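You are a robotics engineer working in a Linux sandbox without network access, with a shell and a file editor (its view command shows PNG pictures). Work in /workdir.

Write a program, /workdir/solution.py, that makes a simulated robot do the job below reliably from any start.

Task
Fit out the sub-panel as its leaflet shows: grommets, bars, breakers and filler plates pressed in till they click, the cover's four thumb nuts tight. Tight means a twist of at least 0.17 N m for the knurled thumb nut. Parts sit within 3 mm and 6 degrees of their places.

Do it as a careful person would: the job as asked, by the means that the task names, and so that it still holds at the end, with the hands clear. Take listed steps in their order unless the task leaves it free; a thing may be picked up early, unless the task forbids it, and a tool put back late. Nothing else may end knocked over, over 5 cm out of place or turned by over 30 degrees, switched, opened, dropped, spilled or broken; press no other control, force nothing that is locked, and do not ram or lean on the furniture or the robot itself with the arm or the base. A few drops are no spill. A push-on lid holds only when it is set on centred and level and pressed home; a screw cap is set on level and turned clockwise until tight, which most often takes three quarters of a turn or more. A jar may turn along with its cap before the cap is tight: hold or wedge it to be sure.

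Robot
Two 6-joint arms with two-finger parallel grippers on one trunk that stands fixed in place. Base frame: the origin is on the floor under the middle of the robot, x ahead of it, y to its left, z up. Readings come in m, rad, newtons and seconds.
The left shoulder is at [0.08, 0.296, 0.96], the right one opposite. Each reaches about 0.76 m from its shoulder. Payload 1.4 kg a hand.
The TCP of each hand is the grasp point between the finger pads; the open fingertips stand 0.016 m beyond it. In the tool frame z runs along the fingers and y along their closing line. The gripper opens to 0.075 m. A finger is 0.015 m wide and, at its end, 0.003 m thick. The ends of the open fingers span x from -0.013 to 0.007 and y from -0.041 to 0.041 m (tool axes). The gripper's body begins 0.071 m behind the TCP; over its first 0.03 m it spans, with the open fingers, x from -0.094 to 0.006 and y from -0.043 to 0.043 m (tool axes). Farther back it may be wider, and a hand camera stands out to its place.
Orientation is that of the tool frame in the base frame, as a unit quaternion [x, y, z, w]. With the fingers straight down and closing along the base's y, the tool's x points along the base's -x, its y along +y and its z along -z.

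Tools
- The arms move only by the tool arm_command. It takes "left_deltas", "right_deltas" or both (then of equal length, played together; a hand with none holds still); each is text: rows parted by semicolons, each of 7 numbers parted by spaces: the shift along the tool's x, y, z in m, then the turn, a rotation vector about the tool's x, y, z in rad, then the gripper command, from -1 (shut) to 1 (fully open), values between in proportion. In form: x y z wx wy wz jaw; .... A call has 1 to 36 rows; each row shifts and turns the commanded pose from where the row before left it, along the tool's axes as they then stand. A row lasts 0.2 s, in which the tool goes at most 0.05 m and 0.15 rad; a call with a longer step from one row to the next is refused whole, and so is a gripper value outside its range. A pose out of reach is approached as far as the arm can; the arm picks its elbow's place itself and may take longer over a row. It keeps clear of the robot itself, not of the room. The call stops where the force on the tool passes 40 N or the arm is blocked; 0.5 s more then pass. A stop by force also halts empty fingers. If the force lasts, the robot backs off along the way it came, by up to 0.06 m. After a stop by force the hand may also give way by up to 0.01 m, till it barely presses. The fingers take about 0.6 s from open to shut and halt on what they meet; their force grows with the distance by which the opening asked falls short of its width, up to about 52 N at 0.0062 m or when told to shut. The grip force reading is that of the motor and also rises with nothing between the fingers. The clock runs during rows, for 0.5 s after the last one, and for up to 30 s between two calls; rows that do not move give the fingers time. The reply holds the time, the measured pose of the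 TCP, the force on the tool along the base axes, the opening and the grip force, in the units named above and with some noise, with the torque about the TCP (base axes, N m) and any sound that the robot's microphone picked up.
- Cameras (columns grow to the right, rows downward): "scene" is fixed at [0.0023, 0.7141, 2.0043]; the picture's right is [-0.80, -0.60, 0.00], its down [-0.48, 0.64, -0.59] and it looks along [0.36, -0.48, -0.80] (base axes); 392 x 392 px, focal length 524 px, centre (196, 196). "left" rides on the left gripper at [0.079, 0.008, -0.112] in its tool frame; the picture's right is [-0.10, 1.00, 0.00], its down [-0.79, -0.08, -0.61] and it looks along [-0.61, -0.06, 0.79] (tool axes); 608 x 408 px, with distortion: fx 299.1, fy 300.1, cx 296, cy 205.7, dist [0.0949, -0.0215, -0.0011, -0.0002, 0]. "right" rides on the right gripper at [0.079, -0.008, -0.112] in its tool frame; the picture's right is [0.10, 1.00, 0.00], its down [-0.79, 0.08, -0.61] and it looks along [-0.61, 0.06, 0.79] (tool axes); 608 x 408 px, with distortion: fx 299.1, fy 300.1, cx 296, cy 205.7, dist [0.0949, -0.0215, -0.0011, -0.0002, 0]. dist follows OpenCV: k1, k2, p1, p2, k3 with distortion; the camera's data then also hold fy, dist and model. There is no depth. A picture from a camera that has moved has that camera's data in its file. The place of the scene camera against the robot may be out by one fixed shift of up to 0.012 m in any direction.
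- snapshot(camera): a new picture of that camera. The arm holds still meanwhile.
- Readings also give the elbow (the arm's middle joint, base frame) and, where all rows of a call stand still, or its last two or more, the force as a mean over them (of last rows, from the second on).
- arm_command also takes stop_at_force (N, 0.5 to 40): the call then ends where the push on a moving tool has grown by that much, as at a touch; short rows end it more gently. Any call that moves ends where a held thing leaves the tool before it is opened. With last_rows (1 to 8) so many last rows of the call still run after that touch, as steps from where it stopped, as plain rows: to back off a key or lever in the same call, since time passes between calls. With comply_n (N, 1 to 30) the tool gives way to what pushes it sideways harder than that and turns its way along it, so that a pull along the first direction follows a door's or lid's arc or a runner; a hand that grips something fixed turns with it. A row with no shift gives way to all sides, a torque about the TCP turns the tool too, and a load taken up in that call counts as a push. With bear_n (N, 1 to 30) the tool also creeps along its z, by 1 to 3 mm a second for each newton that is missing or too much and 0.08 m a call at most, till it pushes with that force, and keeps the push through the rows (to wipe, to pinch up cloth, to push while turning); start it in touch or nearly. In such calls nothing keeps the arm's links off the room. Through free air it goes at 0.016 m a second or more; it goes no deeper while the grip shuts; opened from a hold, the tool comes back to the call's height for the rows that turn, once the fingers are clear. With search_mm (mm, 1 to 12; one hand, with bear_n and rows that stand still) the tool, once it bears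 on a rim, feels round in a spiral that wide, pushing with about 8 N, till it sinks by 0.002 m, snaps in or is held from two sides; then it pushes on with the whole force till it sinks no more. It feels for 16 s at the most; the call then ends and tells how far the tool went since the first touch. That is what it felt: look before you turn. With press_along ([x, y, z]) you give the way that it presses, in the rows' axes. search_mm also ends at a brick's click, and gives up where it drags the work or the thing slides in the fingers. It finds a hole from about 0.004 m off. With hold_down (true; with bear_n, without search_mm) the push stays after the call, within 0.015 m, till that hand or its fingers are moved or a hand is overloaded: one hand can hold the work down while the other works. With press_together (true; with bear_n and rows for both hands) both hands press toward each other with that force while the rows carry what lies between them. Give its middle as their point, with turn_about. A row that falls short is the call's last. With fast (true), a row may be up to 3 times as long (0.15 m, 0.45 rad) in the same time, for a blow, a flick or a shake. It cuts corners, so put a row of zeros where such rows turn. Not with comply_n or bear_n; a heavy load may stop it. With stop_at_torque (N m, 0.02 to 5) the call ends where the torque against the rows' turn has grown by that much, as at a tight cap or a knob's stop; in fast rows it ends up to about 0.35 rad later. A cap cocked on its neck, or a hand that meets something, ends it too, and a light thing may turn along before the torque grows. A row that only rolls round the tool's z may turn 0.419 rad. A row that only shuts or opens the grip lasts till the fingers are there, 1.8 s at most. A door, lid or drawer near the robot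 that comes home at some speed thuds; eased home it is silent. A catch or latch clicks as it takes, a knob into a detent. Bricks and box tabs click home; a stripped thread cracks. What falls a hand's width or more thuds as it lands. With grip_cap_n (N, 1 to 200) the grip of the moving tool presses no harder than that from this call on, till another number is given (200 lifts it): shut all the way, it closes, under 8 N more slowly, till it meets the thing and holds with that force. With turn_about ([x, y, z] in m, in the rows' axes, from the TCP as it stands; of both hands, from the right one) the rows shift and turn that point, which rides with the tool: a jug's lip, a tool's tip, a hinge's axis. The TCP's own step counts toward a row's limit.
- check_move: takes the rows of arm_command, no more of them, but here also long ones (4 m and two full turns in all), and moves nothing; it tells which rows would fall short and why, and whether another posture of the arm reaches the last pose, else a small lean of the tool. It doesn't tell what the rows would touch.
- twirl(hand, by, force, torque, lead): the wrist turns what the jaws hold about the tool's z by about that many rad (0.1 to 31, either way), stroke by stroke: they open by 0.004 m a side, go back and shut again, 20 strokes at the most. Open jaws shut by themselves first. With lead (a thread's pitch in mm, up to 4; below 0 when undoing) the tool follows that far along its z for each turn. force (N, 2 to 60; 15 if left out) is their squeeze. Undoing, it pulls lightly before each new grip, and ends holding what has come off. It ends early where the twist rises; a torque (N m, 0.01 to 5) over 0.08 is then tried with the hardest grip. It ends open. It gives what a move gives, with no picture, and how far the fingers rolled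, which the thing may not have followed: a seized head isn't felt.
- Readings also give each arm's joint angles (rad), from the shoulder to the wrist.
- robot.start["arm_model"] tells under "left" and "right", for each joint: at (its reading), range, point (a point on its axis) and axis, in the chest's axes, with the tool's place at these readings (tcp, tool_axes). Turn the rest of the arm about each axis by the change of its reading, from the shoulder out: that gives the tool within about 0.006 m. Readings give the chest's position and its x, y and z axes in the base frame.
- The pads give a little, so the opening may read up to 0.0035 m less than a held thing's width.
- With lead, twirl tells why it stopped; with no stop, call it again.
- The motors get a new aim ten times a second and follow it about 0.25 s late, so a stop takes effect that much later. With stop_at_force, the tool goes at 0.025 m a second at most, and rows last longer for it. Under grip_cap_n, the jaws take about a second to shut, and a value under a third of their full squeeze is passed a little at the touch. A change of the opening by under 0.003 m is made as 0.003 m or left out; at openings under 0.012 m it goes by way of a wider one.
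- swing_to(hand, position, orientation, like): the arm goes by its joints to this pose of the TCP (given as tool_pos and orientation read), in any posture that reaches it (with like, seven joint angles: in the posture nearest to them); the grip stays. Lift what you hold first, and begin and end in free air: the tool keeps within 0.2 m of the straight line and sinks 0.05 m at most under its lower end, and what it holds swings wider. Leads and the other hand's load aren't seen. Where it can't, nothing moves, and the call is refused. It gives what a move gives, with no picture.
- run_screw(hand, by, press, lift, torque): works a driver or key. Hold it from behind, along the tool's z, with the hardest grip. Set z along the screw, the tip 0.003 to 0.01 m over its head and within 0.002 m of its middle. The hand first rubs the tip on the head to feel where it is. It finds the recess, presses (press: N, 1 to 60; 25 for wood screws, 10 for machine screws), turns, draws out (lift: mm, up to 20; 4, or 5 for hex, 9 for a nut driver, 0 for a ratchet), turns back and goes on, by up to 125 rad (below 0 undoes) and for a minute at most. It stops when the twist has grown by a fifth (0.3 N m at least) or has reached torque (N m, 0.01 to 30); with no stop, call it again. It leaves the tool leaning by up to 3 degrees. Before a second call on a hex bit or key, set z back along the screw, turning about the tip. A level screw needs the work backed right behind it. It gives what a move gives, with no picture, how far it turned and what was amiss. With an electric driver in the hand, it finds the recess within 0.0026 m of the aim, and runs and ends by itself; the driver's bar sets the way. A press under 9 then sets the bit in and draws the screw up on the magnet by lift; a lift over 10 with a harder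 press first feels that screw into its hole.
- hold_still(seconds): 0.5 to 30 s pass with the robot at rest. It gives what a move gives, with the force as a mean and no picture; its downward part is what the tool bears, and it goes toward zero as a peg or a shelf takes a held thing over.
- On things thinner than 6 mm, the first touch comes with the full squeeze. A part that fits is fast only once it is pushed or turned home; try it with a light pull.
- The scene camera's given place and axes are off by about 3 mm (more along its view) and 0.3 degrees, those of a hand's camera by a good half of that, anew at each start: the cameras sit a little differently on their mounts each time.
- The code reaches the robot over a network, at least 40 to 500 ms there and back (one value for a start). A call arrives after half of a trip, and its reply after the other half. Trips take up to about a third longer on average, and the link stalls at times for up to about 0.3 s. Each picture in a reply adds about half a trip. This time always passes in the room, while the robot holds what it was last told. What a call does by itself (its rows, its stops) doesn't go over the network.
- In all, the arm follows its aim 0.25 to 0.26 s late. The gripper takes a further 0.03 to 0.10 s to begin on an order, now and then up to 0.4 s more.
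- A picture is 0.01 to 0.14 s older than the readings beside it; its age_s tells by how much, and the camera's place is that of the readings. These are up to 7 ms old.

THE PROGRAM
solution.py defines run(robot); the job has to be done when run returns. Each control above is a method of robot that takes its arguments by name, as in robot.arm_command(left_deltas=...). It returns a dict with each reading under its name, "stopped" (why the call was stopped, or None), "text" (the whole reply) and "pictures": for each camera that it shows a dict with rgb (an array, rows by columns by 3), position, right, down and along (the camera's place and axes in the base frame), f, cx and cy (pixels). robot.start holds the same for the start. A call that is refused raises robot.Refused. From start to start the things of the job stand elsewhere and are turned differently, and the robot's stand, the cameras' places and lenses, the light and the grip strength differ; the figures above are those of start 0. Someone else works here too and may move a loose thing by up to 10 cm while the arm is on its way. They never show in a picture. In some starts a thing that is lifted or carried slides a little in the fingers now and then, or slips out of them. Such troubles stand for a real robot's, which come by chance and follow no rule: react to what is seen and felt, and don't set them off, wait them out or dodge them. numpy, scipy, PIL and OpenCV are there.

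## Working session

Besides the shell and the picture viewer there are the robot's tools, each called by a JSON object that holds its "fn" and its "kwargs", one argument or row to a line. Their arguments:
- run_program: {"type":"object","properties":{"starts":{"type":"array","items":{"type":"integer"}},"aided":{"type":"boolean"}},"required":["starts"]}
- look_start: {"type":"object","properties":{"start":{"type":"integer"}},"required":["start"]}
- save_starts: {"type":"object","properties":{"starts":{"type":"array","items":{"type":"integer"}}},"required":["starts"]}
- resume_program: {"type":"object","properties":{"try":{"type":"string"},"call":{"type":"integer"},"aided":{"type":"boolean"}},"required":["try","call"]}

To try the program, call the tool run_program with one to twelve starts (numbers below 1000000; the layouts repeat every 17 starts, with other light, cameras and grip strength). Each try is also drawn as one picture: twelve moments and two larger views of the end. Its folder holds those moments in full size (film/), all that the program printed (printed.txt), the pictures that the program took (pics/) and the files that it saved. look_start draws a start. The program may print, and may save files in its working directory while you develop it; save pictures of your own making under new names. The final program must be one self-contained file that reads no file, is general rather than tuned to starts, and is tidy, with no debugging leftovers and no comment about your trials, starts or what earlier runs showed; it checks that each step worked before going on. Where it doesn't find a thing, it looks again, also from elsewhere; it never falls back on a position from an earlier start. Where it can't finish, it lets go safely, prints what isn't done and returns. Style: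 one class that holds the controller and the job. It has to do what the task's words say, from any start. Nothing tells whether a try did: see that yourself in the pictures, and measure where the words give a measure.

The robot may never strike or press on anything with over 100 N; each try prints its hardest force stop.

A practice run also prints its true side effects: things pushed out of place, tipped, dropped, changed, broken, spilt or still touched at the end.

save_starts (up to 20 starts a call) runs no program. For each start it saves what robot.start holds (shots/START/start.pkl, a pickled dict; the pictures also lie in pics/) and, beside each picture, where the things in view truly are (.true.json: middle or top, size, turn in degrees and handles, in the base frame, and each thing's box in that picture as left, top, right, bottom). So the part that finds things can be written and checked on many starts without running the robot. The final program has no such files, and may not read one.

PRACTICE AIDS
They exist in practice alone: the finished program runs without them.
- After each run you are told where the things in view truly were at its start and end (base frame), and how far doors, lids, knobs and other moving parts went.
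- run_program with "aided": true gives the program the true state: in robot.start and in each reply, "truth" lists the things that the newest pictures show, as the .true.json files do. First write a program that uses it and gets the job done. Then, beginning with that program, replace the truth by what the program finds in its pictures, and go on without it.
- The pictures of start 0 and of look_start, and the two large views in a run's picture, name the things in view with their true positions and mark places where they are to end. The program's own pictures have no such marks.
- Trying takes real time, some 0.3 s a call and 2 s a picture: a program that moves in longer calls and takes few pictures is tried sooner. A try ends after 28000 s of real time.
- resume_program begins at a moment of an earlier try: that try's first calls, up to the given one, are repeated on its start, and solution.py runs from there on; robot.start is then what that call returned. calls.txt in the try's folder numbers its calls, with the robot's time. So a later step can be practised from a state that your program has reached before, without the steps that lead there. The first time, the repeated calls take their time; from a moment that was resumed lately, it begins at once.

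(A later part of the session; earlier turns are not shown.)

```bash
cd /workdir && cat src/h_plan.py src/i_act.py
```

```text
    # ------------------------------------------------------------ planning how to hold a part

    def obstacles(self, without=None):
        return self.scene(without) + self.bounds + [(TRUNK, np.eye(4))]

    def ease(self, hand, poses, grips, things=None, spare=0.01):
        """From 0 to 1 for each pose of a part and each grip: how well the hand gets there from above."""
        tools = poses[:, None] @ grips.tool
        score = np.min([slack(hand.arm, self.joints(hand, lifted(tools, h))) for h in (0, 0.05)], 0)
        score = np.sqrt((score / 0.35).clip(0, 1))
        if things is not None:
            score *= (0.6 - 0.4 * tools[..., Z, Z]) * (tools[..., Z, Z] < -0.4)
            i, k = np.nonzero(score)
            room = hand_room(things, lifted(tools[i, k], 0.003), np.minimum(grips.width[k] + spare, FULL_OPENING))
            room = np.minimum(room, self.wrist_room(hand, self.joints(hand, tools[i, k])))
            score[i, k] *= ((room - 0.0015) / 0.004).clip(0, 1)
        return score

    def stages(self, part, rest):
        """Free places on the table where a part can be laid thus to be taken anew, each with its yaws."""
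        things, kind = self.scene(part)[1:], part.kind
        spots = grid(np.arange(0.2, 0.75, 0.02), np.arange(-0.55, 0.55, 0.02), [TABLE_Z + 0.005])
        inside = -(spots[:, :2] @ self.area[:, :2].T + self.area[:, 2]).max(1)
        free = np.minimum(gaps(things, spots, 0.15), 3 * inside + 0.02)
        free -= 0.012 + (kind.model.high - kind.model.low)[:2].min() / 2
        free, places = free.clip(0, 0.04) / (0.2 + norm(spots[:, :2] - (0.35, 0))), []
        while len(places) < 12 and free.any():
            spot = spots[free.argmax()]
            free[norm(spots - spot) < 0.08] = 0
            poses = flat_poses(grid([spot[X]], [spot[Y]], np.radians(np.arange(0, 360, 15))), TABLE_Z) @ rest.pose
            corners = put(poses, kind.model.corners)[..., :2]
            fits = (corners @ self.area[:, :2].T + self.area[:, 2]).max((1, 2)) < 0.02
            poses = poses[fits & (gaps(things, put(poses, kind.few[:, :3])).min(1) > 0.012)]
            places += [poses] * (len(poses) > 0)
        return places

    def meetings(self, hand, grips):
        """How well a hand can hold a part by each grip at each of the poses for handing over."""
        tools = MEETINGS[:, None] @ grips.tool
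        high = (put(tools, WRIST.corners).min(-2)[..., [X, Z]] > (0.15, TABLE_Z + 0.13)).all(-1)
        return self.ease(hand, MEETINGS, grips) * high * (tools[..., Y, Z] * hand.side < 0.1)

    @staticmethod
    def apart(first, second):
        """From 0 to 1 for each pair of grips: how much room two hands on one part leave each other."""
        room = np.zeros((len(first.tool), len(second.tool)))
        for i, (tool, width) in enumerate(zip(first.tool, first.width)):
            k = np.flatnonzero(second.tool[:, :3, Z] @ tool[:3, Z] < 0.3)
            things = hand_shapes(width, tool)[:2] + hand_shapes(width + 0.012, tool)
            room[i, k] = hand_room(things, second.tool[k], np.minimum(second.width[k] + 0.012, FULL_OPENING))
        return ((room - 0.002) / 0.006).clip(0, 1)

    def prospects(self, hand, part, grips, task, depth, memo):
        """For each grip: how well the part gets from there to its seat with so many changes of grip, and the next step."""
        things, full = self.obstacles(part), grips_of(part.kind.name)
        seats = self.panel @ task.seat @ spins(part.kind)
        score = np.zeros((len(seats), len(grips.tool)))
        score[:, grips.seats] = self.ease(hand, seats, subset(grips, grips.seats), things, 0.006)
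        value, steps = score.max(0), [NS(how='seat', pose=seats[i]) for i in score.argmax(0)]
        if not depth:
            return value, steps
        onward = {}
        for each in self.hands:
            if (each.name, depth) not in memo:
                memo[each.name, depth] = self.prospects(each, part, full, task, depth - 1, memo)[0] * full.worth
            useful = np.argsort(-memo[each.name, depth])[:min(80, np.count_nonzero(memo[each.name, depth]))]
            onward[each.name] = subset(full, useful), memo[each.name, depth][useful]

        def offer(scores, step):
            for k in np.flatnonzero(scores > value):
                value[k], steps[k] = scores[k], step(k)

        takes, worth = onward[self.other(hand).name]
        if part.kind.radius > 0.035 and len(worth):
            mine, its = self.meetings(hand, grips), self.meetings(self.other(hand), takes)
            both = np.array([(column[:, None] * its).max(0) for column in mine.T])
            pairs = 0.6 * both * self.apart(grips, takes) * worth
            offer(pairs.max(1), lambda k: NS(how='hand over', grip=subset(takes, pairs[k].argmax()),
                                             pose=MEETINGS[(mine[:, k] * its[:, pairs[k].argmax()]).argmax()]))
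        if 'stages' not in memo:
            memo['stages'] = self.stages(part, part.kind.rests[0])
        for poses in memo['stages'] if value.max() < 0.4 else ():
            after = np.max([(self.ease(each, poses, onward[each.name][0], things) * onward[each.name][1]).max(1, initial=0)
                            for each in self.hands], 0)
            if after.any():
                best = np.argsort(-after)[:np.count_nonzero(after)]
                poses, after = (poses[best], after[best, None]) if part.kind.turns else (poses, after.max())
                score = 0.5 * self.ease(hand, poses, grips, things) * after
                offer(score.max(0), lambda k: NS(how='stand', pose=poses[score[:, k].argmax()]))
        return value, steps

    def best_pick(self, part, task, depth):
        """The hand and grip to take a part with, and how well the whole way to its seat promises to go."""
        grips, poses, best, memo = grips_of(part.kind.name), part.pose @ spins(part.kind), NS(value=0), {}
        for hand in self.hands:
            score = self.ease(hand, poses, grips, self.obstacles(part)) * grips.worth
            able = np.flatnonzero(score.any(0))
            if len(able):
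                value, steps = self.prospects(hand, part, subset(grips, able), task, depth, memo)
                value *= score.max(0)[able] * self.random.uniform(0.7 ** self.mishaps, 1, len(able))
                k = value.argmax()
                if value[k] > best.value:
                    best = NS(value=value[k], hand=hand, part=part, grip=subset(grips, able[k]), step=steps[k],
                              ease=score.max(0)[able[k]] / grips.worth[able[k]],
                              pose=poses[score[:, able[k]].argmax()])
        return best

    # ------------------------------------------------------------ looking

    def survey(self):
        """Look over the table with both hands, calibrate the arms on the panel and find the parts."""
        views = []
        for hand in self.hands:
            self.fit_mount(self.view_of(hand, self.robot.start['pictures'][hand.name]))
        for hand in self.hands:
            hand.jaw = -1
            self.move(hand, [self.home(hand)])
        for hand in self.hands:
            for heading, reach, height, lean in SURVEY:
                heading = np.radians(heading) * hand.side
                at = 0.06 + reach * np.cos(heading), 0.3 * hand.side + reach * np.sin(heading), height
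                self.move(hand, [self.joints(hand, aimed(at, heading, np.radians(lean)))])
                views.append(self.snapshot(hand))
            self.move(hand, [self.home(hand)])
        for view in views:
            found = self.spot_panel(view)
            if found:
                self.panel = view.pose @ found.T
                self.sight_panel(view, found)
        for doubt in (0.04, 0.015):
            self.calibrate()
            self.sightings = []
            for view in views:
                self.check_panel(self.locate(view), doubt)
        self.calibrate()
        for view in views: keep(self, view, 'survey')  #dbg
        self.bounds = [(BACKDROP, self.panel), (CLUTTER, self.panel)]
        self.search(6, views=views)
        self.bounds.pop()
        for _ in range(2):
            if any(map(self.missing, KINDS.values())):
                self.search(4, views=views)
        self.area = ConvexHull(np.vstack([put(T, model.corners)[:, :2] for model, T in self.scene()[1:]])).equations

    def check_panel(self, view, doubt=0.0):
        """Sight the panel where a view shows it, allowing for so much doubt about the way the camera points."""
        back = inv(view.pose)
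        problem = view, PANEL, back @ self.panel, [(model, back @ T) for model, T in self.scene()[2:]]
        found = fit(*problem)
        if doubt and found and found.score < 0.5:
            found = seek(*problem, stiffness(0.006, doubt, inv(self.panel) @ view.pose @ frame((0, 0, -0.05))))
        if found and found.score > 0.45 and found.count > 250:
            self.sight_panel(view, found)
        return found

    def look(self, hand, tag=''):
        """A new picture; where it shows the panel, it adds to the calibration."""
        self.carry()
        view, count = self.snapshot(hand), len(self.sightings)
        found = self.check_panel(view)
        if len(self.sightings) > count:
            off = twist(inv(self.panel) @ view.pose @ found.T)  #dbg
            self.calibrate()
            self.locate(view)
            self.carry()
            log(f'   panel {found.score:.2f} {found.count}', (off * 1000).round(1), (twist(inv(self.panel) @ view.pose @ found.T) * 1000).round(1))  #dbg
        keep(self, view, tag)  #dbg
        return view

    def vantages(self, hand, spot, distances):
        """Clear postures that have a spot in the free half of the picture, and the camera's pose at each."""
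        toward = np.arctan2(*(spot - hand.arm.links[0])[[Y, X]])
        heading, lean, roll, ahead = grid(toward + np.radians([-60, -30, 0, 30, 60]), np.radians([-20, 0, 18, 36, 54, 72]),
                                          np.radians([-100, -50, 0, 50, 100]), distances).T
        tools = aimed(spot, heading, lean, roll) @ frame(np.outer(ahead, (0.25, 0, -1)) - (0.045, 0, 0))
        postures = self.joints(hand, tools)
        high = put(tools, np.vstack([WRIST.corners, PAD]))[..., Z].min(1) > TABLE_Z + 0.1
        postures = postures[high & (slack(hand.arm, postures) > 0.15)]
        postures = postures[self.room_along(hand, postures) > 0.012] if len(postures) else postures
        return postures, self.tool(hand, postures) @ self.camera_mount(hand)

    def in_sight(self, camera, spots, without=None):
        """Which of these spots a camera at this pose would see."""
        back = inv(camera)
        P = put(back, spots)
        rays = P / np.maximum(P[:, 2:], 1e-3)
        framed = (np.abs(rays[:, :2]) < (0.85, 0.58)).all(1) & ((rays[:, Y] < -0.17) | (np.abs(rays[:, X]) > 0.25 + 0.6 * rays[:, Y]))
        framed[framed] = cast([(model, back @ T) for model, T in self.scene(without)[1:]], rays[framed]).depth > P[framed, Z] - 0.003
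        return framed

    def search(self, count, near=None, views=None):
        """Look for the parts that are not known, about a spot or all over, wherever the given views show the least."""
        log('SEARCH', count, near, [k.name for k in KINDS.values() if self.missing(k)])  #dbg
        spots = put(self.panel, grid(np.arange(-0.54, 0.55, 0.02), np.arange(-0.24, 0.21, 0.02), [-0.012]))
        reach = np.min([norm((spots - hand.arm.links[0])[:, :2]) for hand in self.hands], 0)
        spots = spots[(gaps(self.scene()[1:], spots) > 0.008) & (reach < 0.76) & (spots[:, X] > 0.18)]
        need = np.ones(len(spots)) if near is None else np.exp(-(norm((spots - near)[:, :2]) / 0.12) ** 2)
        views = [] if views is None else views

        def shown(camera, spots):
            return self.in_sight(camera, spots) * (0.28 / norm(spots - camera[:3, 3])).clip(0, 0.9) ** 2

        for view in views:
            need *= 1 - shown(view.pose, spots)
        for _ in range(count):
            spot = spots[self.random.choice(len(spots), p=need ** 4 / (need ** 4).sum())]
            some = spots[self.random.choice(len(spots), 150, p=need ** 2 / (need ** 2).sum())]
            options = [(hand, *option) for hand in self.hands if not hand.held
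                       for option in zip(*self.vantages(hand, spot, (0.14, 0.22, 0.3)))]
            options = [options[i] for i in self.random.permutation(len(options))[:60]]
            if options:
                hand, posture, _ = max(options, key=lambda option: shown(option[2], some).sum())
                self.rest(self.other(hand))
                hand.jaw = -1
                self.travel(hand, posture)
                views.append(self.look(hand, 'search'))
                need *= 1 - shown(views[-1].pose, spots)
            need *= 1 - 0.5 * (norm(spots - spot) < 0.04)
        self.find_parts(views)

    def carry(self):
        for hand in self.hands:
            if hand.held:
                hand.held.pose = self.tool(hand) @ inv(hand.grip.tool)

    def fit_held(self, view, hand):
        """See how a part sits in the fingers; it can only have slid and turned between the pads."""
        part, mount, best = hand.held, self.camera_mount(hand), None
        others = hand_shapes(hand.width, inv(mount), PALM) + self.around(view, part.pose, part)
        for shift, turn in ((0.003, 0.07), (0.007, 0.25)):
            prior = stiffness((shift, 0.0004, shift), (0.01, turn, 0.01), hand.grip.tool @ frame(PAD))
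            found = seek(view, part.kind.model, inv(hand.grip.tool @ mount), others, prior)
            if found:  #dbg
                log(f'   held {found.score:.2f} {found.count}', (twist(inv(hand.grip.tool @ frame(PAD)) @ inv(mount @ found.T) @ frame(PAD)) * 1000).round(1))  #dbg
            if found and found.score > (best.score + 0.08 if best else 0.3):
                best = found
            if best and best.score > 0.5:
                break
        if best:
            hand.grip.tool = inv(mount @ best.T)
            self.carry()
        return bool(best)

    # ------------------------------------------------------------ taking, handing over and standing a part

    def close_on(self, hand, part, grip):
        self.set_jaw(hand, 0, grip_cap_n=200)
        log(f'   closed {hand.width * 1000:.1f} of {grip.width * 1000:.1f}', self.reading[hand.name + '_grip_force'])  #dbg
        if not -0.004 < hand.width - grip.width < 0.003:
            return False
        hand.held, hand.grip = part, NS(**vars(grip))
        return True

    def check_hold(self, hand):
        if hand.held and hand.width < hand.grip.width - 0.006:
            self.forget(hand.held)
            hand.held, self.lost = None, self.tool(hand)[:3, 3]
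            raise Setback('the part has left the fingers')

    def let_go(self, hand, spare):
        self.carry()
        hand.held = None
        self.set_jaw(hand, hand.grip.width + spare)

    def pick(self, plan):
        """Check a part by eye and take it, unless it turns out to lie otherwise than was planned for."""
        hand, part, grip = plan.hand, plan.part, plan.grip
        part.pose, hand.jaw = plan.pose, min(1, 2 * (grip.width + 0.01) / FULL_OPENING - 1)
        self.rest(self.other(hand))
        tools = part.pose @ grip.tool @ frame(np.outer((0.06, 0.04, 0.02, 0), -UP))
        postures = self.joints(hand, lifted(tools, (TABLE_Z + 0.105 - tools[:, Z, 3]).clip(0.02 * np.arange(4), 0.1)))
        self.travel(hand, postures[np.minimum(slack(hand.arm, postures) / 10, self.room_along(hand, postures)).clip(-1, 0.012).argmax()])
        view, spot = self.look(hand, 'pick'), put(part.pose, part.kind.middle)
        if not self.review(view, part):
            return self.search(2, spot, [view])
        if self.identify(view, part) or self.ease(hand, part.pose[None], subset(grip, None), self.obstacles(part)) < 0.5 * plan.ease:
            return
        T = part.pose @ grip.tool
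        above = lifted(T, put(part.pose, part.kind.model.corners)[:, Z].max() + 0.011 - put(T, PAD)[Z])
        self.travel(hand, self.joints(hand, lifted(above, 0.015)))
        self.slide(hand, above)
        self.settle(hand, above, 0.0015)
        self.slide(hand, T)
        self.settle(hand, T, 0.0013, tries=4)
        if not self.close_on(hand, part, grip):
            self.set_jaw(hand, grip.width + 0.01)
            self.slide(hand, lifted(T, 0.05))
            self.forget(part)
            self.lost = spot
            raise Setback('the fingers missed the part')
        self.slide(hand, lifted(T, 0.05))
        self.fit_held(self.look(hand, 'held'), hand)

    def hand_over(self, hand, step):
        taker, part, grip = self.other(hand), hand.held, step.grip
        self.rest(taker)
        self.travel(hand, self.joints(hand, step.pose @ hand.grip.tool))
        self.carry()
        taker.jaw, back = min(1, 2 * (grip.width + 0.012) / FULL_OPENING - 1), frame((0, 0, -0.05))
        self.travel(taker, self.joints(taker, part.pose @ grip.tool @ back))
        view = self.look(taker, 'offer')
        others = hand_shapes(hand.width, inv(view.pose) @ self.tool(hand), PALM)
        found = seek(view, part.kind.model, inv(view.pose) @ part.pose, others, stiffness(0.003, 0.025, frame(part.kind.middle)))
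        log(f'   offered {found.score:.2f} {found.count}', (twist(inv(part.pose) @ view.pose @ found.T) * 1000).round(1))  #dbg
        T = (view.pose @ found.T if found and found.score > 0.3 else part.pose) @ grip.tool
        near = T @ frame((0, 0, -0.02))
        self.slide(taker, near)
        self.settle(taker, near, 0.0015)
        self.slide(taker, T)
        self.settle(taker, T, 0.0012, tries=5)
        if not self.close_on(taker, part, grip):
            self.set_jaw(taker, grip.width + 0.012)
            self.slide(taker, T @ back)
            return False
        self.let_go(hand, 0.012)
        self.slide(hand, self.tool(hand) @ frame((0, 0, -0.06)))
        self.rest(hand)
        return self.fit_held(self.look(taker, 'taken'), taker)

    def stand(self, hand, step):
        T = step.pose @ hand.grip.tool
        self.rest(self.other(hand))
        self.travel(hand, self.joints(hand, lifted(T, 0.05)))
        self.slide(hand, lifted(T, 0.005))
        self.settle(hand, lifted(T, 0.005), 0.002)
        self.slide(hand, lifted(T, -0.003), 0.004, free=False)
        part = hand.held
        self.let_go(hand, 0.01)
        part.pose = frame((put(part.pose, part.kind.middle) - put(step.pose, part.kind.middle)) * (1, 1, 0)) @ step.pose
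        self.slide(hand, lifted(T, 0.05))
        self.recheck(self.look(hand, 'stood'), part)

    def put_down(self, hand):
        """Lay the held part on any free place, or else let it go close over the table's front."""
        part = hand.held
        poses = np.concatenate([np.zeros((0, 4, 4))] + [poses for rest in part.kind.rests for poses in self.stages(part, rest)])
        score = self.ease(hand, poses, subset(hand.grip, None), self.obstacles(part))
        if not score.any():
            raise Setback('there is no place to lay the part')
        self.stand(hand, NS(pose=poses[score.argmax()]))

    def holder(self):
        return next((hand for hand in self.hands if hand.held), None)

    def choose(self, task):
        """The best way to pick up a part for a task, with as few changes of grip as will do; None if there is none."""
        parts, plan = [part for part in self.loose() if part.kind is task.kind], NS(value=0)
        for depth in range(3):
            plan = max([plan] + [self.best_pick(part, task, depth) for part in parts], key=lambda plan: plan.value)
            if plan.value > 0.3 * 0.4 ** depth:
                break
        if plan.value: log(f'pick {task.kind.name} {plan.hand.name} depth {depth} value {plan.value:.2f} then {plan.step.how}', put(plan.pose, task.kind.middle).round(3))  #dbg
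        return plan if plan.value else None

    def bring(self, task):
        """Get a part for a task into a hand, held so that it can be seated; gives the hand and the seat."""
        for _ in range(10):
            hand = self.holder()
            if hand is None:
                plan = self.choose(task)
                if plan is None:
                    raise NoWay(f'no {task.kind.name} within reach')
                self.pick(plan)
                continue
            memo = {}
            for depth in range(3):
                (value,), (step,) = self.prospects(hand, hand.held, subset(hand.grip, None), task, depth, memo)
                if value > 0.2 * 0.4 ** depth:
                    break
            log(f'{step.how} {hand.name} depth {depth} value {value:.2f}')  #dbg
            if not value:
                self.put_down(hand)
            elif step.how == 'seat':
                return hand, inv(self.panel) @ step.pose
            else:
                self.hand_over(hand, step) if step.how == 'hand over' else self.stand(hand, step)
        raise Setback('the part was not brought to its seat')
```

```bash
cd /workdir && cat src/j_seat.py src/k_run.py tools/full.py tools/dbg.py; cat src/d_parts.py
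```

```text
    # ------------------------------------------------------------ seating a part

    def seen_pose(self, view, thing, pose, at, spread):
        """Where a view shows a fixed thing (None: the panel), judged at one place on it."""
        back = inv(view.pose)
        others = [(model, back @ T) for model, T in self.scene(thing)[1 if thing else 2:]]
        found = fit(view, thing.kind.model if thing else PANEL, back @ pose, others, stiffness(spread, 0.004, at), (5, 3, 2, 1.5))
        if found: log(f'   local {found.score:.2f} {found.count}', (twist(inv(pose @ at) @ view.pose @ found.T @ at) * 1000).round(1))  #dbg
        return view.pose @ found.T if found and found.score > 0.45 and found.count > 80 else pose

    def sight_seat(self, hand, seat):
        """Look at the held part and at its seat (given on the panel); gives the tool's pose that would seat it."""
        view = self.look(hand, 'hover')
        if not self.fit_held(view, hand):
            raise Setback('the part does not show in the fingers')
        panel = self.seen_pose(view, None, self.panel, seat, 0.001)
        for cover in self.parts if hand.held.kind.name == 'filler plate' else ():
            if cover.kind.name == 'cover':
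                at = inv(cover.pose) @ self.panel @ seat
                shift = put(inv(panel) @ self.seen_pose(view, cover, cover.pose, at, 0.0015), at[:3, 3]) - seat[:3, 3]
                seat = frame(shift * (0.3, 1, 0)) @ seat
        return panel @ seat @ hand.grip.tool

    def hover(self, hand, seat):
        """Bring the held part as near over its seat as it can go untouched; gives the tool's pose that would seat it."""
        part, heights, sides = hand.held, np.arange(0.11, 0.011, -0.002), np.outer((0, 0.003, -0.003), self.panel[:3, X])
        poses = lifted(frame(sides)[:, None] @ self.panel @ seat, heights)
        room = gaps(self.scene(part)[1:], put(poses, part.kind.skin)).min(-1)
        clear = np.cumprod(room > 0.004, 1).sum(1)
        side = np.argmax(clear + (3, 0, 0))
        high, low = heights[clear[0] - 1] + 0.003, heights[clear[side] - 1]
        self.rest(self.other(hand))
        self.travel(hand, self.joints(hand, lifted(self.panel @ seat @ hand.grip.tool, high + 0.02)))
        for step in range(2):
            T = self.sight_seat(hand, seat)
            for height in (high, low)[:1 + step * bool(side)]:
                goal = lifted(frame(sides[side]) @ T, height)
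                self.slide(hand, goal)
                self.settle(hand, goal, 0.001, self.foot(hand))
        return T

    @staticmethod
    def foot(hand):
        return inv(hand.grip.tool)[:3, 3]

    def lower(self, hand, T):
        """Let the held part down over its place till a light push sinks it no more; gives its height."""
        point = self.foot(hand)
        lowest, stalls = self.miss(hand, T, point)[Z], 0
        trace = []  #dbg
        while stalls < 3 and lowest > -0.006:
            if stalls < 2:
                self.correct(hand, lifted(T, self.miss(hand, T, point)[Z] - 0.003 - 0.001 * stalls), point, 0, False)
            else:
                self.press(hand, T, np.outer((1, 2, 2), -UP), point)
            height = self.miss(hand, T, point)[Z]
            lowest, stalls = (height, 0) if height < lowest - 0.001 else (lowest, stalls + 1)
            trace.append(' '.join(map(str, (self.panel[:3, :3].T @ self.miss(hand, T, point) * 1000).round(1))) + ' |')  #dbg
        log('   down', len(trace), *trace[-2:])  #dbg
        return self.miss(hand, T, point)[Z]

    def wiggle(self, hand, T, sway):
        """Rub the held part round over its seat under a light load, so that it drops in where it is caught on a rim."""
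        angle, size = np.arange(34) * 0.55, np.r_[np.linspace(0.25, 1, 30), 0.75, 0.5, 0.25, 0] * sway
        self.press(hand, T, np.c_[size * np.cos(angle), size * np.sin(angle), np.full(34, -2.0)], self.foot(hand))
        log('   wiggled', (self.panel[:3, :3].T @ self.miss(hand, T, self.foot(hand)) * 1000).round(1))  #dbg
        return self.miss(hand, T, self.foot(hand))[Z]

    def enter(self, hand, seat, depth, sway):
        """Feel the held part into its seat; yields the tool's pose each time that it sinks to within a depth of it."""
        T = self.hover(hand, seat)
        for count, nudge in enumerate(NUDGES):
            if count:
                self.slide(hand, lifted(self.tool(hand), 0.008))
                T = self.sight_seat(hand, seat)
            aim = frame(self.panel[:3, :2] @ nudge) @ T
            self.settle(hand, lifted(aim, self.miss(hand, T, self.foot(hand))[Z]), 0.001, self.foot(hand), 5, 0.003)
            height = self.lower(hand, aim)
            for _ in range(3):
                if sway and height > -0.0005:
                    before, height = height, self.wiggle(hand, aim, sway)
                    if height < depth or height > before - 0.0015:
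                        break
                    height = self.lower(hand, aim)
            miss = self.miss(hand, T, self.foot(hand))
            if height < depth and norm(miss[:2]) < 0.005:
                yield frame(miss * (1, 1, 0)) @ T

    def leave(self, hand, pose, spare):
        part = hand.held
        self.let_go(hand, spare)
        part.pose, part.fitted = pose, True
        self.withdraw(hand)
        return part

    def push_home(self, hand, seat):
        """Press the held part into its seat, ever harder till it clicks."""
        self.clicked, ramp = False, np.r_[np.linspace(0.1, 1, 10), 1, 1, 1, np.linspace(0.85, 0, 7)]
        for hardest, T in zip((25, 30, 36), self.enter(hand, seat, 0.003, SWAY)):
            for force in np.linspace(14, hardest, 3):
                try:
                    self.press(hand, T, np.outer(force * ramp, -UP), self.foot(hand))
                except Setback:
                    self.check_hold(hand)
                    self.regain(hand)
                log(f'   thrust {force:.0f}', (self.panel[:3, :3].T @ self.miss(hand, T, self.foot(hand)) * 1000).round(1), np.degrees(twist(inv(self.panel @ seat) @ self.tool(hand) @ inv(hand.grip.tool))[3:]).round(1), self.clicked)  #dbg
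                if self.clicked:
                    self.leave(hand, self.panel @ seat, 0.005)
                    return True
        return False

    def lay_cover(self, hand, seat):
        for _ in self.enter(hand, seat, 0.004, SWAY):
            cover = self.leave(hand, self.panel @ seat, 0.012)
            self.recheck(self.look(hand, 'laid'), cover)
            return True
        return False

    def start_nut(self, hand, seat):
        for _ in self.enter(hand, seat, 0.011, 0):
            self.leave(hand, self.panel @ seat, 0.012).turns = 0
            return True
        return False

    # ------------------------------------------------------------ winding a nut down

    def best_arc(self, nut):
        """The hand, and its poses in steps of 3 degrees clockwise, that turn a nut the farthest in one stroke."""
        grips, best = grips_of(nut.kind.name), NS(value=0)
        tools = lifted((nut.pose @ about(Z, np.radians(np.arange(0, -720, -3))))[:, None] @ grips.tool, 0.001)
        for hand in self.hands:
            postures = self.joints(hand, tools[:120])
            free = slack(hand.arm, postures) > 0.08
            free[free] = np.minimum(hand_room(self.obstacles(nut), tools[:120][free], np.full(free.sum(), 0.038)),
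                                    self.wrist_room(hand, postures[free])) > 0.0015
            run = np.zeros(len(grips.tool), int)
            for i, row in enumerate(np.vstack([free, free])):
                run = (run + 1) * row
                value = np.minimum(run, 80) * grips.worth * -tools[0, :, Z, Z]
                k = value.argmax()
                if value[k] > best.value:
                    best = NS(value=value[k], hand=hand, tools=tools[i + 1 - min(run[k], 80):i + 1, k], grip=subset(grips, k))
        if best.value < 3:
            raise Setback('no hand can turn the nut')
        return best

    def grip_nut(self, hand, T, point, squeeze):
        self.settle(hand, T, 0.0012, point, tries=5)
        self.set_jaw(hand, 0, grip_cap_n=squeeze)
        log(f'   nut gripped {hand.width * 1000:.1f}')  #dbg
        if abs(hand.width - 0.023) > 0.003:
            raise Setback('the nut is not between the fingers')

    def tighten(self, hand, tools):
        """Twist in small steps; gives the greatest twist, as both the wrist's lag and the reading show it."""
        most, trace = 0, []
        for T in tools[1:12]:
            self.move(hand, [self.joints(hand, T)], free=False)
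            lag = (hand.aim - hand.q - hand.bias - STICTION)[5] * SPRINGS[5] / -T[Z, Z]
            most = max(most, min(lag, hand.moment[Z]))
            trace.append(f'{lag:.2f}/{hand.moment[Z]:.2f}')  #dbg
            if most > TIGHT:
                break
        log('   tighten', *trace)  #dbg
        return most

    def wind(self, nut):
        """Turn a nut down its stud stroke by stroke, till it takes the full twist."""
        arc = self.best_arc(nut)
        hand, point, limit, snug, tight = arc.hand, inv(arc.grip.tool)[:3, 3], max(9, nut.turns + 3), False, False
        log(f'   arc {hand.name} {len(arc.tools) * 3} lean {np.degrees(np.arccos(-arc.tools[0, Z, Z])):.0f}')  #dbg
        self.rest(self.other(hand))
        hand.jaw = 2 * 0.038 / FULL_OPENING - 1
        self.travel(hand, self.joints(hand, lifted(arc.tools[0], 0.04)))
        at = inv(self.panel) @ nut.pose
        tools = frame(put(self.seen_pose(self.look(hand, 'nut'), None, self.panel, at, 0.001), at[:3, 3]) - nut.pose[:3, 3]) @ arc.tools
        self.settle(hand, lifted(tools[0], 0.02), 0.002, point)
        self.slide(hand, tools[0])
        while nut.turns < limit:
            self.grip_nut(hand, tools[0], point, 35 if nut.turns < 5 and not snug else 200)
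            if snug:
                tight, snug = self.tighten(hand, tools) > TIGHT, False
            else:
                try:
                    self.move(hand, self.joints(hand, tools[1:]), free=False, stop_at_torque=0.22 if nut.turns > 5 else 0.35)
                    snug = nut.turns > 7
                except Setback:
                    snug = True
                log(f'   stroke {nut.turns:.1f}', hand.moment, ((hand.aim - hand.q) * 1000).round(), (self.miss(hand, tools[0], point) * 1000).round(1))  #dbg
            done = norm(twist(inv(tools) @ self.tool(hand))[:, 3:]).argmin()
            nut.turns += (done + 1) / 120
            self.set_jaw(hand, 0.038, grip_cap_n=200)
            if hand.astray:
                self.regain(hand)
            if tight:
                break
            self.move(hand, self.joints(hand, tools[done::-1]))
        self.slide(hand, lifted(self.tool(hand), 0.05))
        log(f'   wound {nut.turns:.1f}', tight)  #dbg
        return tight

    # ------------------------------------------------------------ the job

    def recover(self):
        """After a setback: get the hands free and under control, and look for what was lost."""
        for hand in self.hands:
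            try:
                self.check_hold(hand)
            except Setback:
                pass
            if hand.astray:
                self.regain(hand, 0.01)
        if all(hand.held for hand in self.hands):
            self.let_go(self.hands[0], 0.012)
            self.slide(self.hands[0], self.tool(self.hands[0]) @ frame((0, 0, -0.06)))
        if self.lost is not None:
            spot, self.lost = self.lost, None
            self.search(3, spot)

    def step(self, task):
        """One try at a step of the leaflet; True if it is done."""
        nut = next((part for part in self.parts if part.fitted and norm((part.pose - self.panel @ task.seat)[:3, 3]) < 0.005), None)
        if task.kind.name == 'thumb nut' and nut:
            return self.wind(nut)
        hand, seat = self.bring(task)
        checkpoint(self, 'brought')  #dbg
        if task.kind.name == 'thumb nut':
            return self.start_nut(hand, seat) and self.step(task)
        return self.lay_cover(hand, seat) if task.kind.name == 'cover' else self.push_home(hand, seat)

    def do(self, task):
        """Try a step of the leaflet in ever more different ways; True if it is done."""
        trouble = None
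        for self.mishaps in range(7):
            try:
                if self.mishaps:
                    self.recover()
                if isinstance(trouble, NoWay):
                    if self.mishaps > 1:
                        self.parts = [part for part in self.parts if part.fitted]
                    self.search(8 if self.mishaps == 1 else 12)
                if self.holder() and self.mishaps in (2, 5):
                    self.put_down(self.holder())
                trouble = None
                if self.step(task):
                    return True
                log('FAILED', task.place)  #dbg
            except (Setback, self.robot.Refused) as setback:
                log('SETBACK', task.place, setback)  #dbg
                trouble = setback
        return False
import traceback
def trial(robot,tasks,J=None):
    if J is None: J=Job(Recorder(robot)); J.survey()
    bad=[]
    for i in tasks:
        tk=LEAFLET[i]
        checkpoint(J,'task %d'%i)
        t=_time.process_time(); ok=J.do(tk); log('RESULT',i,tk.kind.name,tk.place,ok,'tries',J.mishaps+1,'cpu %.0f'%(_time.process_time()-t))
        if not ok:
            bad.append(i)
            if len(bad)>1 or i==12: break
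            try:
                J.recover()
                if J.holder(): J.put_down(J.holder())
            except Setback: break
    for h in J.hands: J.rest(h)
    checkpoint(J,'end'); print('undone',bad)
def run(robot): trial(robot,range(19))
import pickle as _pickle, time as _time
np.set_printoptions(suppress=True,linewidth=200)
_out=None; _rec=None; _n=[0,0.0]
def log(*a):
    global _out
    _out=_out or open('log.txt','w'); print('[%d %.0f]'%tuple(_n),*a,file=_out,flush=True)
class Recorder:
    def __init__(s,robot):
        s.r=robot; s.Refused=robot.Refused; s.start=robot.start; s.f=open('rec.pkl','wb'); s.keep('start',{},robot.start)
    def keep(s,name,k,r):
        _pickle.dump((name,k,{a:({c:{x:y for x,y in p.items() if x!='rgb'} for c,p in b.items()} if a=='pictures' else b) for a,b in r.items()}),s.f); s.f.flush()
        _n[1]=r.get('time',_n[1])
    def __getattr__(s,name):
        def call(**k):
            r=getattr(s.r,name)(**k); _n[0]+=1; s.keep(name,k,r); return r
        return call
_views=[]
def keep(J,view,tag):
    name=lambda p:p.kind.name
    _pickle.dump(dict(call=_n[0],tag=tag,hand=view.hand.name,pose=view.pose,f=view.f,centre=view.centre,rgb=cv2.imencode('.png',view.rgb)[1],valid=np.packbits(view.valid),whole=np.packbits(view.whole),panel=J.panel,
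        parts=[(name(p),p.pose) for p in J.parts],mount=J.camera_mount(view.hand),hands=[(h.name,J.tool(h),h.width,[i for i,p in enumerate(J.parts) if p is h.held]) for h in J.hands]),open('views.pkl','ab'))
    log('   view',len(_views),tag); _views.append(0)
import io as _io, base64 as _b64, zlib as _zlib
def _statics():
    out={}
    for n,k in KINDS.items():
        out['k'+n]=k
        for i,r in enumerate(k.rests): out['r%d'%i+n]=r
    for i,t in enumerate(LEAFLET): out['t%d'%i]=t
    return out
def checkpoint(J,tag=''):
    ids={id(v):k for k,v in _statics().items()}
    class P(_pickle.Pickler):
        def persistent_id(s,o): return ids.get(id(o))
    b=_io.BytesIO(); P(b).dump({k:v for k,v in vars(J).items() if k not in('robot','reading','views')})
    open(f'state_{_n[0]}.txt','w').write(_b64.b64encode(_zlib.compress(b.getvalue())).decode()); log('CHECKPOINT',_n[0],tag)
def restore(robot,blob,n=0):
    S=_statics()
    class U(_pickle.Unpickler):
        def persistent_load(s,k): return S[k]
    J=Job.__new__(Job); vars(J).update(U(_io.BytesIO(_zlib.decompress(_b64.b64decode(blob)))).load()); J.robot=robot; J.reading=robot.start if robot else None; J.views=[]; _n[0]=n
    return J


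DIM = dict(  #dbg
 breaker=dict(w=24.5, l=74.0, fw=19.9, f1=33.6, fh=8.5, fc=2.0, bh=50.0, nw=24.5, nl=45.8, nh=65.0, tw=18.4, tl=10.4, ty=-2.5, th=75.0, tc=0.9, lw=24.0, l0=8.5, l1=21.3, sy=-30.7, sd=8.7, sh=1.3, cw=11.5, c0=29.6, c1=42.3, extra=26.3),  #dbg
 bar=dict(l=90.0, w=16.0, h=10.0, bl=85.6, bw=11.0, bh=21.7, hz=15.8, hd=4.8, hp=10.5, sd=6.0, top=22.0),  #dbg
 grommet=dict(d=27.0, h=21.0, f=9.0, s=20.7, s0=17.8, c=1.6, hole=13.2),  #dbg
 nut=dict(d=24.0, h=15.0, f=5.0, s=14.2, hole=5.8),  #dbg
 filler=dict(w=25.0, l=54.0, p0=7.5, p1=9.0, fw=24.4, fl=47.8, fc=1.7, hw=11.2, hl=28.8, hc=0.8, h=19.0),  #dbg
 cover=dict(w=330.0, d=210.0, t=1.5, wx=132.1, w0=-7.1, w1=42.5, yl=149.5, y0=66.8, y1=82.0, ll=201.2, l0=-90.3, l1=-53.9, hl=68.3, h0=-36.7, h1=-22.5, hc=1.8, h=22.0, hx=147.2, hy=87.1, hd=8.2))  #dbg


def breaker_shape(paint, poles, g=None):
    g = NS(**(g or DIM['breaker']))
    more = g.extra * (poles - 1)
    toggle = [(x * (g.tw + more - 2 * a) / 2, g.ty + y * (g.tl - 2 * b) / 2, z) for x, y in grid((-1, 1), (-1, 1))
              for a, b, z in ((0, g.tc, g.nh), (g.tc, 0, g.nh), (0, g.tc, g.th - g.tc), (g.tc, 0, g.th - g.tc), (g.tc, g.tc, g.th))]
    solids = [box('black', g.w + more, g.l, (g.fh, g.bh)),
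              box('black', g.nw + more, g.nl, (g.bh, g.nh)), solid(paint, toggle, step=2),
              box(paint, g.lw + more, (g.l0, g.l1), (g.nh, g.nh + 0.1), step=2)]
    for x in (np.arange(poles) - (poles - 1) / 2) * g.extra:
        solids += [solid('black', [(x + a * (g.fw / 2 - c), b * (g.f1 - c), z) for a, b in grid((-1, 1), (-1, 1)) for c, z in ((g.fc, 0), (0, g.fc), (0, g.fh))]),
                   rod('brass', (x, g.sy), g.sd, (g.bh, g.bh + g.sh), sides=12),
                   box('metal', (x - g.cw / 2, x + g.cw / 2), (-g.l / 2 - 0.2, -g.l / 2), (g.c0, g.c1))]
    return shape(solids)


def bar_shape(paint, g=None):
    g = NS(**(g or DIM['bar']))
    solids = [box(paint, g.l, g.w, (0, g.h), step=2), box('metal', g.bl, g.bw, (g.h, g.bh), step=2)]
    for x in (np.arange(8) - 3.5) * g.hp:
        solids += [rod('black', (x, g.hz), g.hd, (-g.bw / 2 - 0.1, g.bw / 2 + 0.1), Y, 8),
                   rod('metal', (x, 0), g.sd, (g.bh, g.top), sides=8, edges=False)]
    return shape(solids)


def grommet_shape(g=None):
    g = NS(**(g or DIM['grommet']))
    return shape([rod('white', (0, 0), (g.s0, g.s), (0, g.c), sides=24), rod('white', (0, 0), g.s, (g.c, g.f), sides=24), rod('white', (0, 0), g.d, (g.f, g.h), sides=32),
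                  rod('black', (0, 0), g.hole, (g.h, g.h + 0.1))])


def nut_shape(g=None):
    g = NS(**(g or DIM['nut']))
    return shape([rod('metal', (0, 0), g.s, (0, g.f)), rod('metal', (0, 0), g.d, (g.f, g.h), sides=32),
                  rod('black', (0, 0), g.hole, (g.h, g.h + 0.1))])


def filler_shape(g=None):
    g = NS(**(g or DIM['filler']))
    return shape([box('black', g.fw, g.fl, (0, g.p0), g.fc, step=2), box('black', g.w, g.l, (g.p0, g.p1), step=2),
                  box('black', g.hw, g.hl, (g.p1, g.h), top=g.hc, step=2)])


def cover_shape(g=None):
    g = NS(**(g or DIM['cover']))
    top = (g.t, g.t + 0.1)
    solids = [box('steel', g.w, (-g.d / 2, g.w0), (0, g.t), step=5), box('steel', g.w, (g.w1, g.d / 2), (0, g.t), step=5),
              box('steel', (-g.w / 2, -g.wx), (g.w0, g.w1), (0, g.t), step=5),
              box('steel', (g.wx, g.w / 2), (g.w0, g.w1), (0, g.t), step=5),
              box('black', g.hl, (g.h0, g.h1), (g.t, g.h), top=g.hc), box('yellow', g.yl, (g.y0, g.y1), top, step=4),
              box('white', g.ll, (g.l0, g.l1), top, step=4)]
    return shape(solids + [rod('wood', at, g.hd, top, sides=12) for at in grid((-g.hx, g.hx), (-g.hy, g.hy))])


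def lit(dots, pose):
    """The dots that can show when a part rests thus; the shaded sides of light things tell little."""
    up = dots[:, 3:6] @ pose[Z, :3]
    weight = np.where((up > 0.5) | ~np.isin(dots[:, 6], [PAINT['white'], PAINT['metal']]), 1, 0.3)
    return np.c_[dots[:, :7], dots[:, 7] * weight][up > -0.5]


def kind(name, model, count, turns, ways):
    """turns: how many yaws look alike (0: all); ways: the turns that bring it from upright to each way it can rest."""
    corners = np.vstack([s.pts for s in model.solids])
    middle = (model.low + model.high) / 2
    radius = norm((corners - middle)[:, :2]).max()
    dots, few = speckles(model, 60 + 5000 * radius), speckles(model, 1600 * radius)
    poses = [frame(turn=turn) @ frame(-middle) for turn in ways]
    rests = [NS(pose=lifted(T, -put(T, corners)[:, Z].min()), dots=lit(dots, T), few=lit(few, T),
                key=lit(dots[np.isin(dots[:, 6], COLOURS)][::4], T)) for T in poses]
    return NS(name=name, model=model, count=count, turns=turns, rests=rests, middle=middle, radius=radius, few=few,
              skin=shell(model.solids, radius / 7), step=max(0.007, radius / 10))


UPRIGHT, QUARTER = (0, 0, 0), np.pi / 2
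ON_SIDES = [UPRIGHT, (0, QUARTER, 0), (0, -QUARTER, 0)]
KINDS = {k.name: k for k in (
    kind('cover', cover_shape(), 1, 1, [UPRIGHT]),
    kind('30 A breaker', breaker_shape('green', 2), 1, 1, ON_SIDES),
    kind('20 A breaker', breaker_shape('red', 1), 3, 1, ON_SIDES),
    kind('15 A breaker', breaker_shape('blue', 1), 3, 1, ON_SIDES),
    kind('neutral bar', bar_shape('white'), 1, 2, [UPRIGHT, (QUARTER, 0, 0), (-QUARTER, 0, 0)]),
    kind('ground bar', bar_shape('green'), 1, 2, [UPRIGHT, (QUARTER, 0, 0), (-QUARTER, 0, 0)]),
    kind('filler plate', filler_shape(), 2, 2, [UPRIGHT]),
    kind('grommet', grommet_shape(), 3, 0, [UPRIGHT]),
    kind('thumb nut', nut_shape(), 4, 0, [UPRIGHT]))}
FAMILIES = [[kind for name, kind in KINDS.items() if name.endswith(ends)]
            for ends in ('cover', 'breaker', ('bar', 'plate'), ('grommet', 'nut'))]


def sites_of(name):
    """Boxes whose faces the pads can take, each with its closing axis. A part is seated only by the first."""
    g = NS(**DIM[{'plate': 'filler'}.get(name.split()[-1], name.split()[-1])])
    if name.endswith('breaker'):
        more = g.extra * name.startswith('30')
        toggle = g.tw + more, (g.ty - g.tl / 2, g.ty + g.tl / 2), (g.nh, g.th)
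        return [(X, *toggle), (Y, *toggle), (Y, g.nw + more, g.nl, (g.bh, g.nh)), (X, g.w + more, g.l, (g.fh, g.bh)),
                (Z, g.fw + more, (23, 33), (0, g.bh)), (Z, g.fw + more, (-33, -23), (0, g.bh)),
                (Z, g.fw + more, (6, 22), (0, g.nh)), (Z, g.fw + more, (-22, -9), (0, g.nh))]
    if name.endswith('bar'):
        return [(Y, span, g.bw, (g.h, g.bh)) for span in (14, (20, 40))] + [(Z, span, g.bw, (0, g.top)) for span in (16, (22, 42))]
    if name == 'cover':
        return [(Y, span, (g.h0, g.h1), (g.t, g.h)) for span in (18, (14, 33), (-33, -14))]
    if name == 'filler plate':
        return [(X, g.hw, 14, (g.p1, g.h))]
    return [(Y, 4, g.d, (max(g.f, g.h - 12), g.h))]


@lru_cache
def grips_of(name):
    """For each site and each way to come at it, the tool's pose on the part that gives the pads the best hold."""
    kind, rows = KINDS[name], []
    part = [(kind.model, np.eye(4))]
    for i, (axis, *spans) in enumerate(sites_of(name)):
        site = box('hand', *spans, edges=False)
        middle, half = (site.low + site.high) / 2, (site.high - site.low) / 2
        width, plane = 2 * half[axis], np.arange(3) != axis
        shifts = grid(*[np.linspace(-1, 1, 9) * (half[k] + 0.003) if k != axis else [0] for k in range(3)])
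        closing = {X: about(Z, QUARTER), Y: np.eye(4), Z: about(X, QUARTER)}[axis]
        for angle, flip in grid(np.radians(np.arange(0, 360, 12 if i else 6)), (0, np.pi) if kind.turns == 1 or i else (0,)):
            tools = frame(middle + shifts) @ closing @ about(Y, angle) @ about(Z, flip) @ frame(-PAD)
            pads, way = put(tools, PAD_POINTS) - middle, tools[0, :3, Z]
            touch = (np.abs(pads) < half + 3e-4)[..., plane].all(-1)
            hold = np.sqrt(np.minimum(touch.sum(1) / (60 if kind.turns else 10), 1)) - 12 * norm(shifts)
            low, high = (kind.model.low, kind.model.high) if i else (site.low, site.high)
            beyond = (pads + middle > high - 0.0015) & (way > 0.4) | (pads + middle < low + 0.0015) & (way < -0.4)
            hold[beyond[..., plane if i else [Z]].any((1, 2))] = 0
            able = np.flatnonzero(hold > 0.3)
            able = able[gaps(part, put(tools[able], FINGER_TIPS + (width + 0.004) * TIPS_SPREAD)).min(-1) > 0.0013]
            if len(able):
                k = able[hold[able].argmax()]
                if gaps(part, put(tools[k], HAND_POINTS + (width + 0.01) * HAND_SPREAD)).min() > 0.0013:
                    rows.append((tools[k], width, min(1, hold[k] + 0.15), i == 0 and way[Z] < -0.45))
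    return NS(**dict(zip(('tool', 'width', 'worth', 'seats'), map(np.array, zip(*rows)))))


def subset(grips, which):
    return NS(**{key: np.asarray(value)[which] for key, value in vars(grips).items()})


def spins(kind):
    """The turns that leave a part looking the same."""
    return about(Z, np.linspace(0, 2 * np.pi, kind.turns or 36, endpoint=False))


def task(name, place, *at):
    return NS(kind=KINDS[name], place=place, seat=frame(np.array(at) / 1000))


def slot(number):
    return (number - 5.5) * PITCH, SLOT_Y


LEAFLET = [*(task('grommet', f'hole {i + 1}', *at, -8.7) for i, at in enumerate(HOLES)),
           task('neutral bar', 'the white seat', -SEAT_X, SEAT_Y, 2.5), task('ground bar', 'the green seat', SEAT_X, SEAT_Y, 2.5),
           task('30 A breaker', 'slots 1 and 2', *slot(1.5), SLOT_Z),
           *(task('20 A breaker', f'slot {n}', *slot(n), SLOT_Z) for n in (3, 5, 6)),
           *(task('15 A breaker', f'slot {n}', *slot(n), SLOT_Z) for n in (4, 7, 8)),
           task('cover', 'the studs', 0, 0, RIM),
           *(task('thumb nut', f'stud {i + 1}', *at, RIM + 1.5) for i, at in enumerate(STUDS)),
           *(task('filler plate', f'slot {n}', *slot(n), RIM - 6) for n in (9, 10))]


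def overlap(a, b):
    """Whether two parts would take up the same room."""
    near = norm(a.pose[:3, 3] - b.pose[:3, 3]) < 2 * (a.kind.radius + b.kind.radius)
    return near and any((gaps([(other.kind.model, other.pose)], put(one.pose, one.kind.few[:, :3])) < 0.001).mean() > 0.2
                        for one, other in ((a, b), (b, a)))
```

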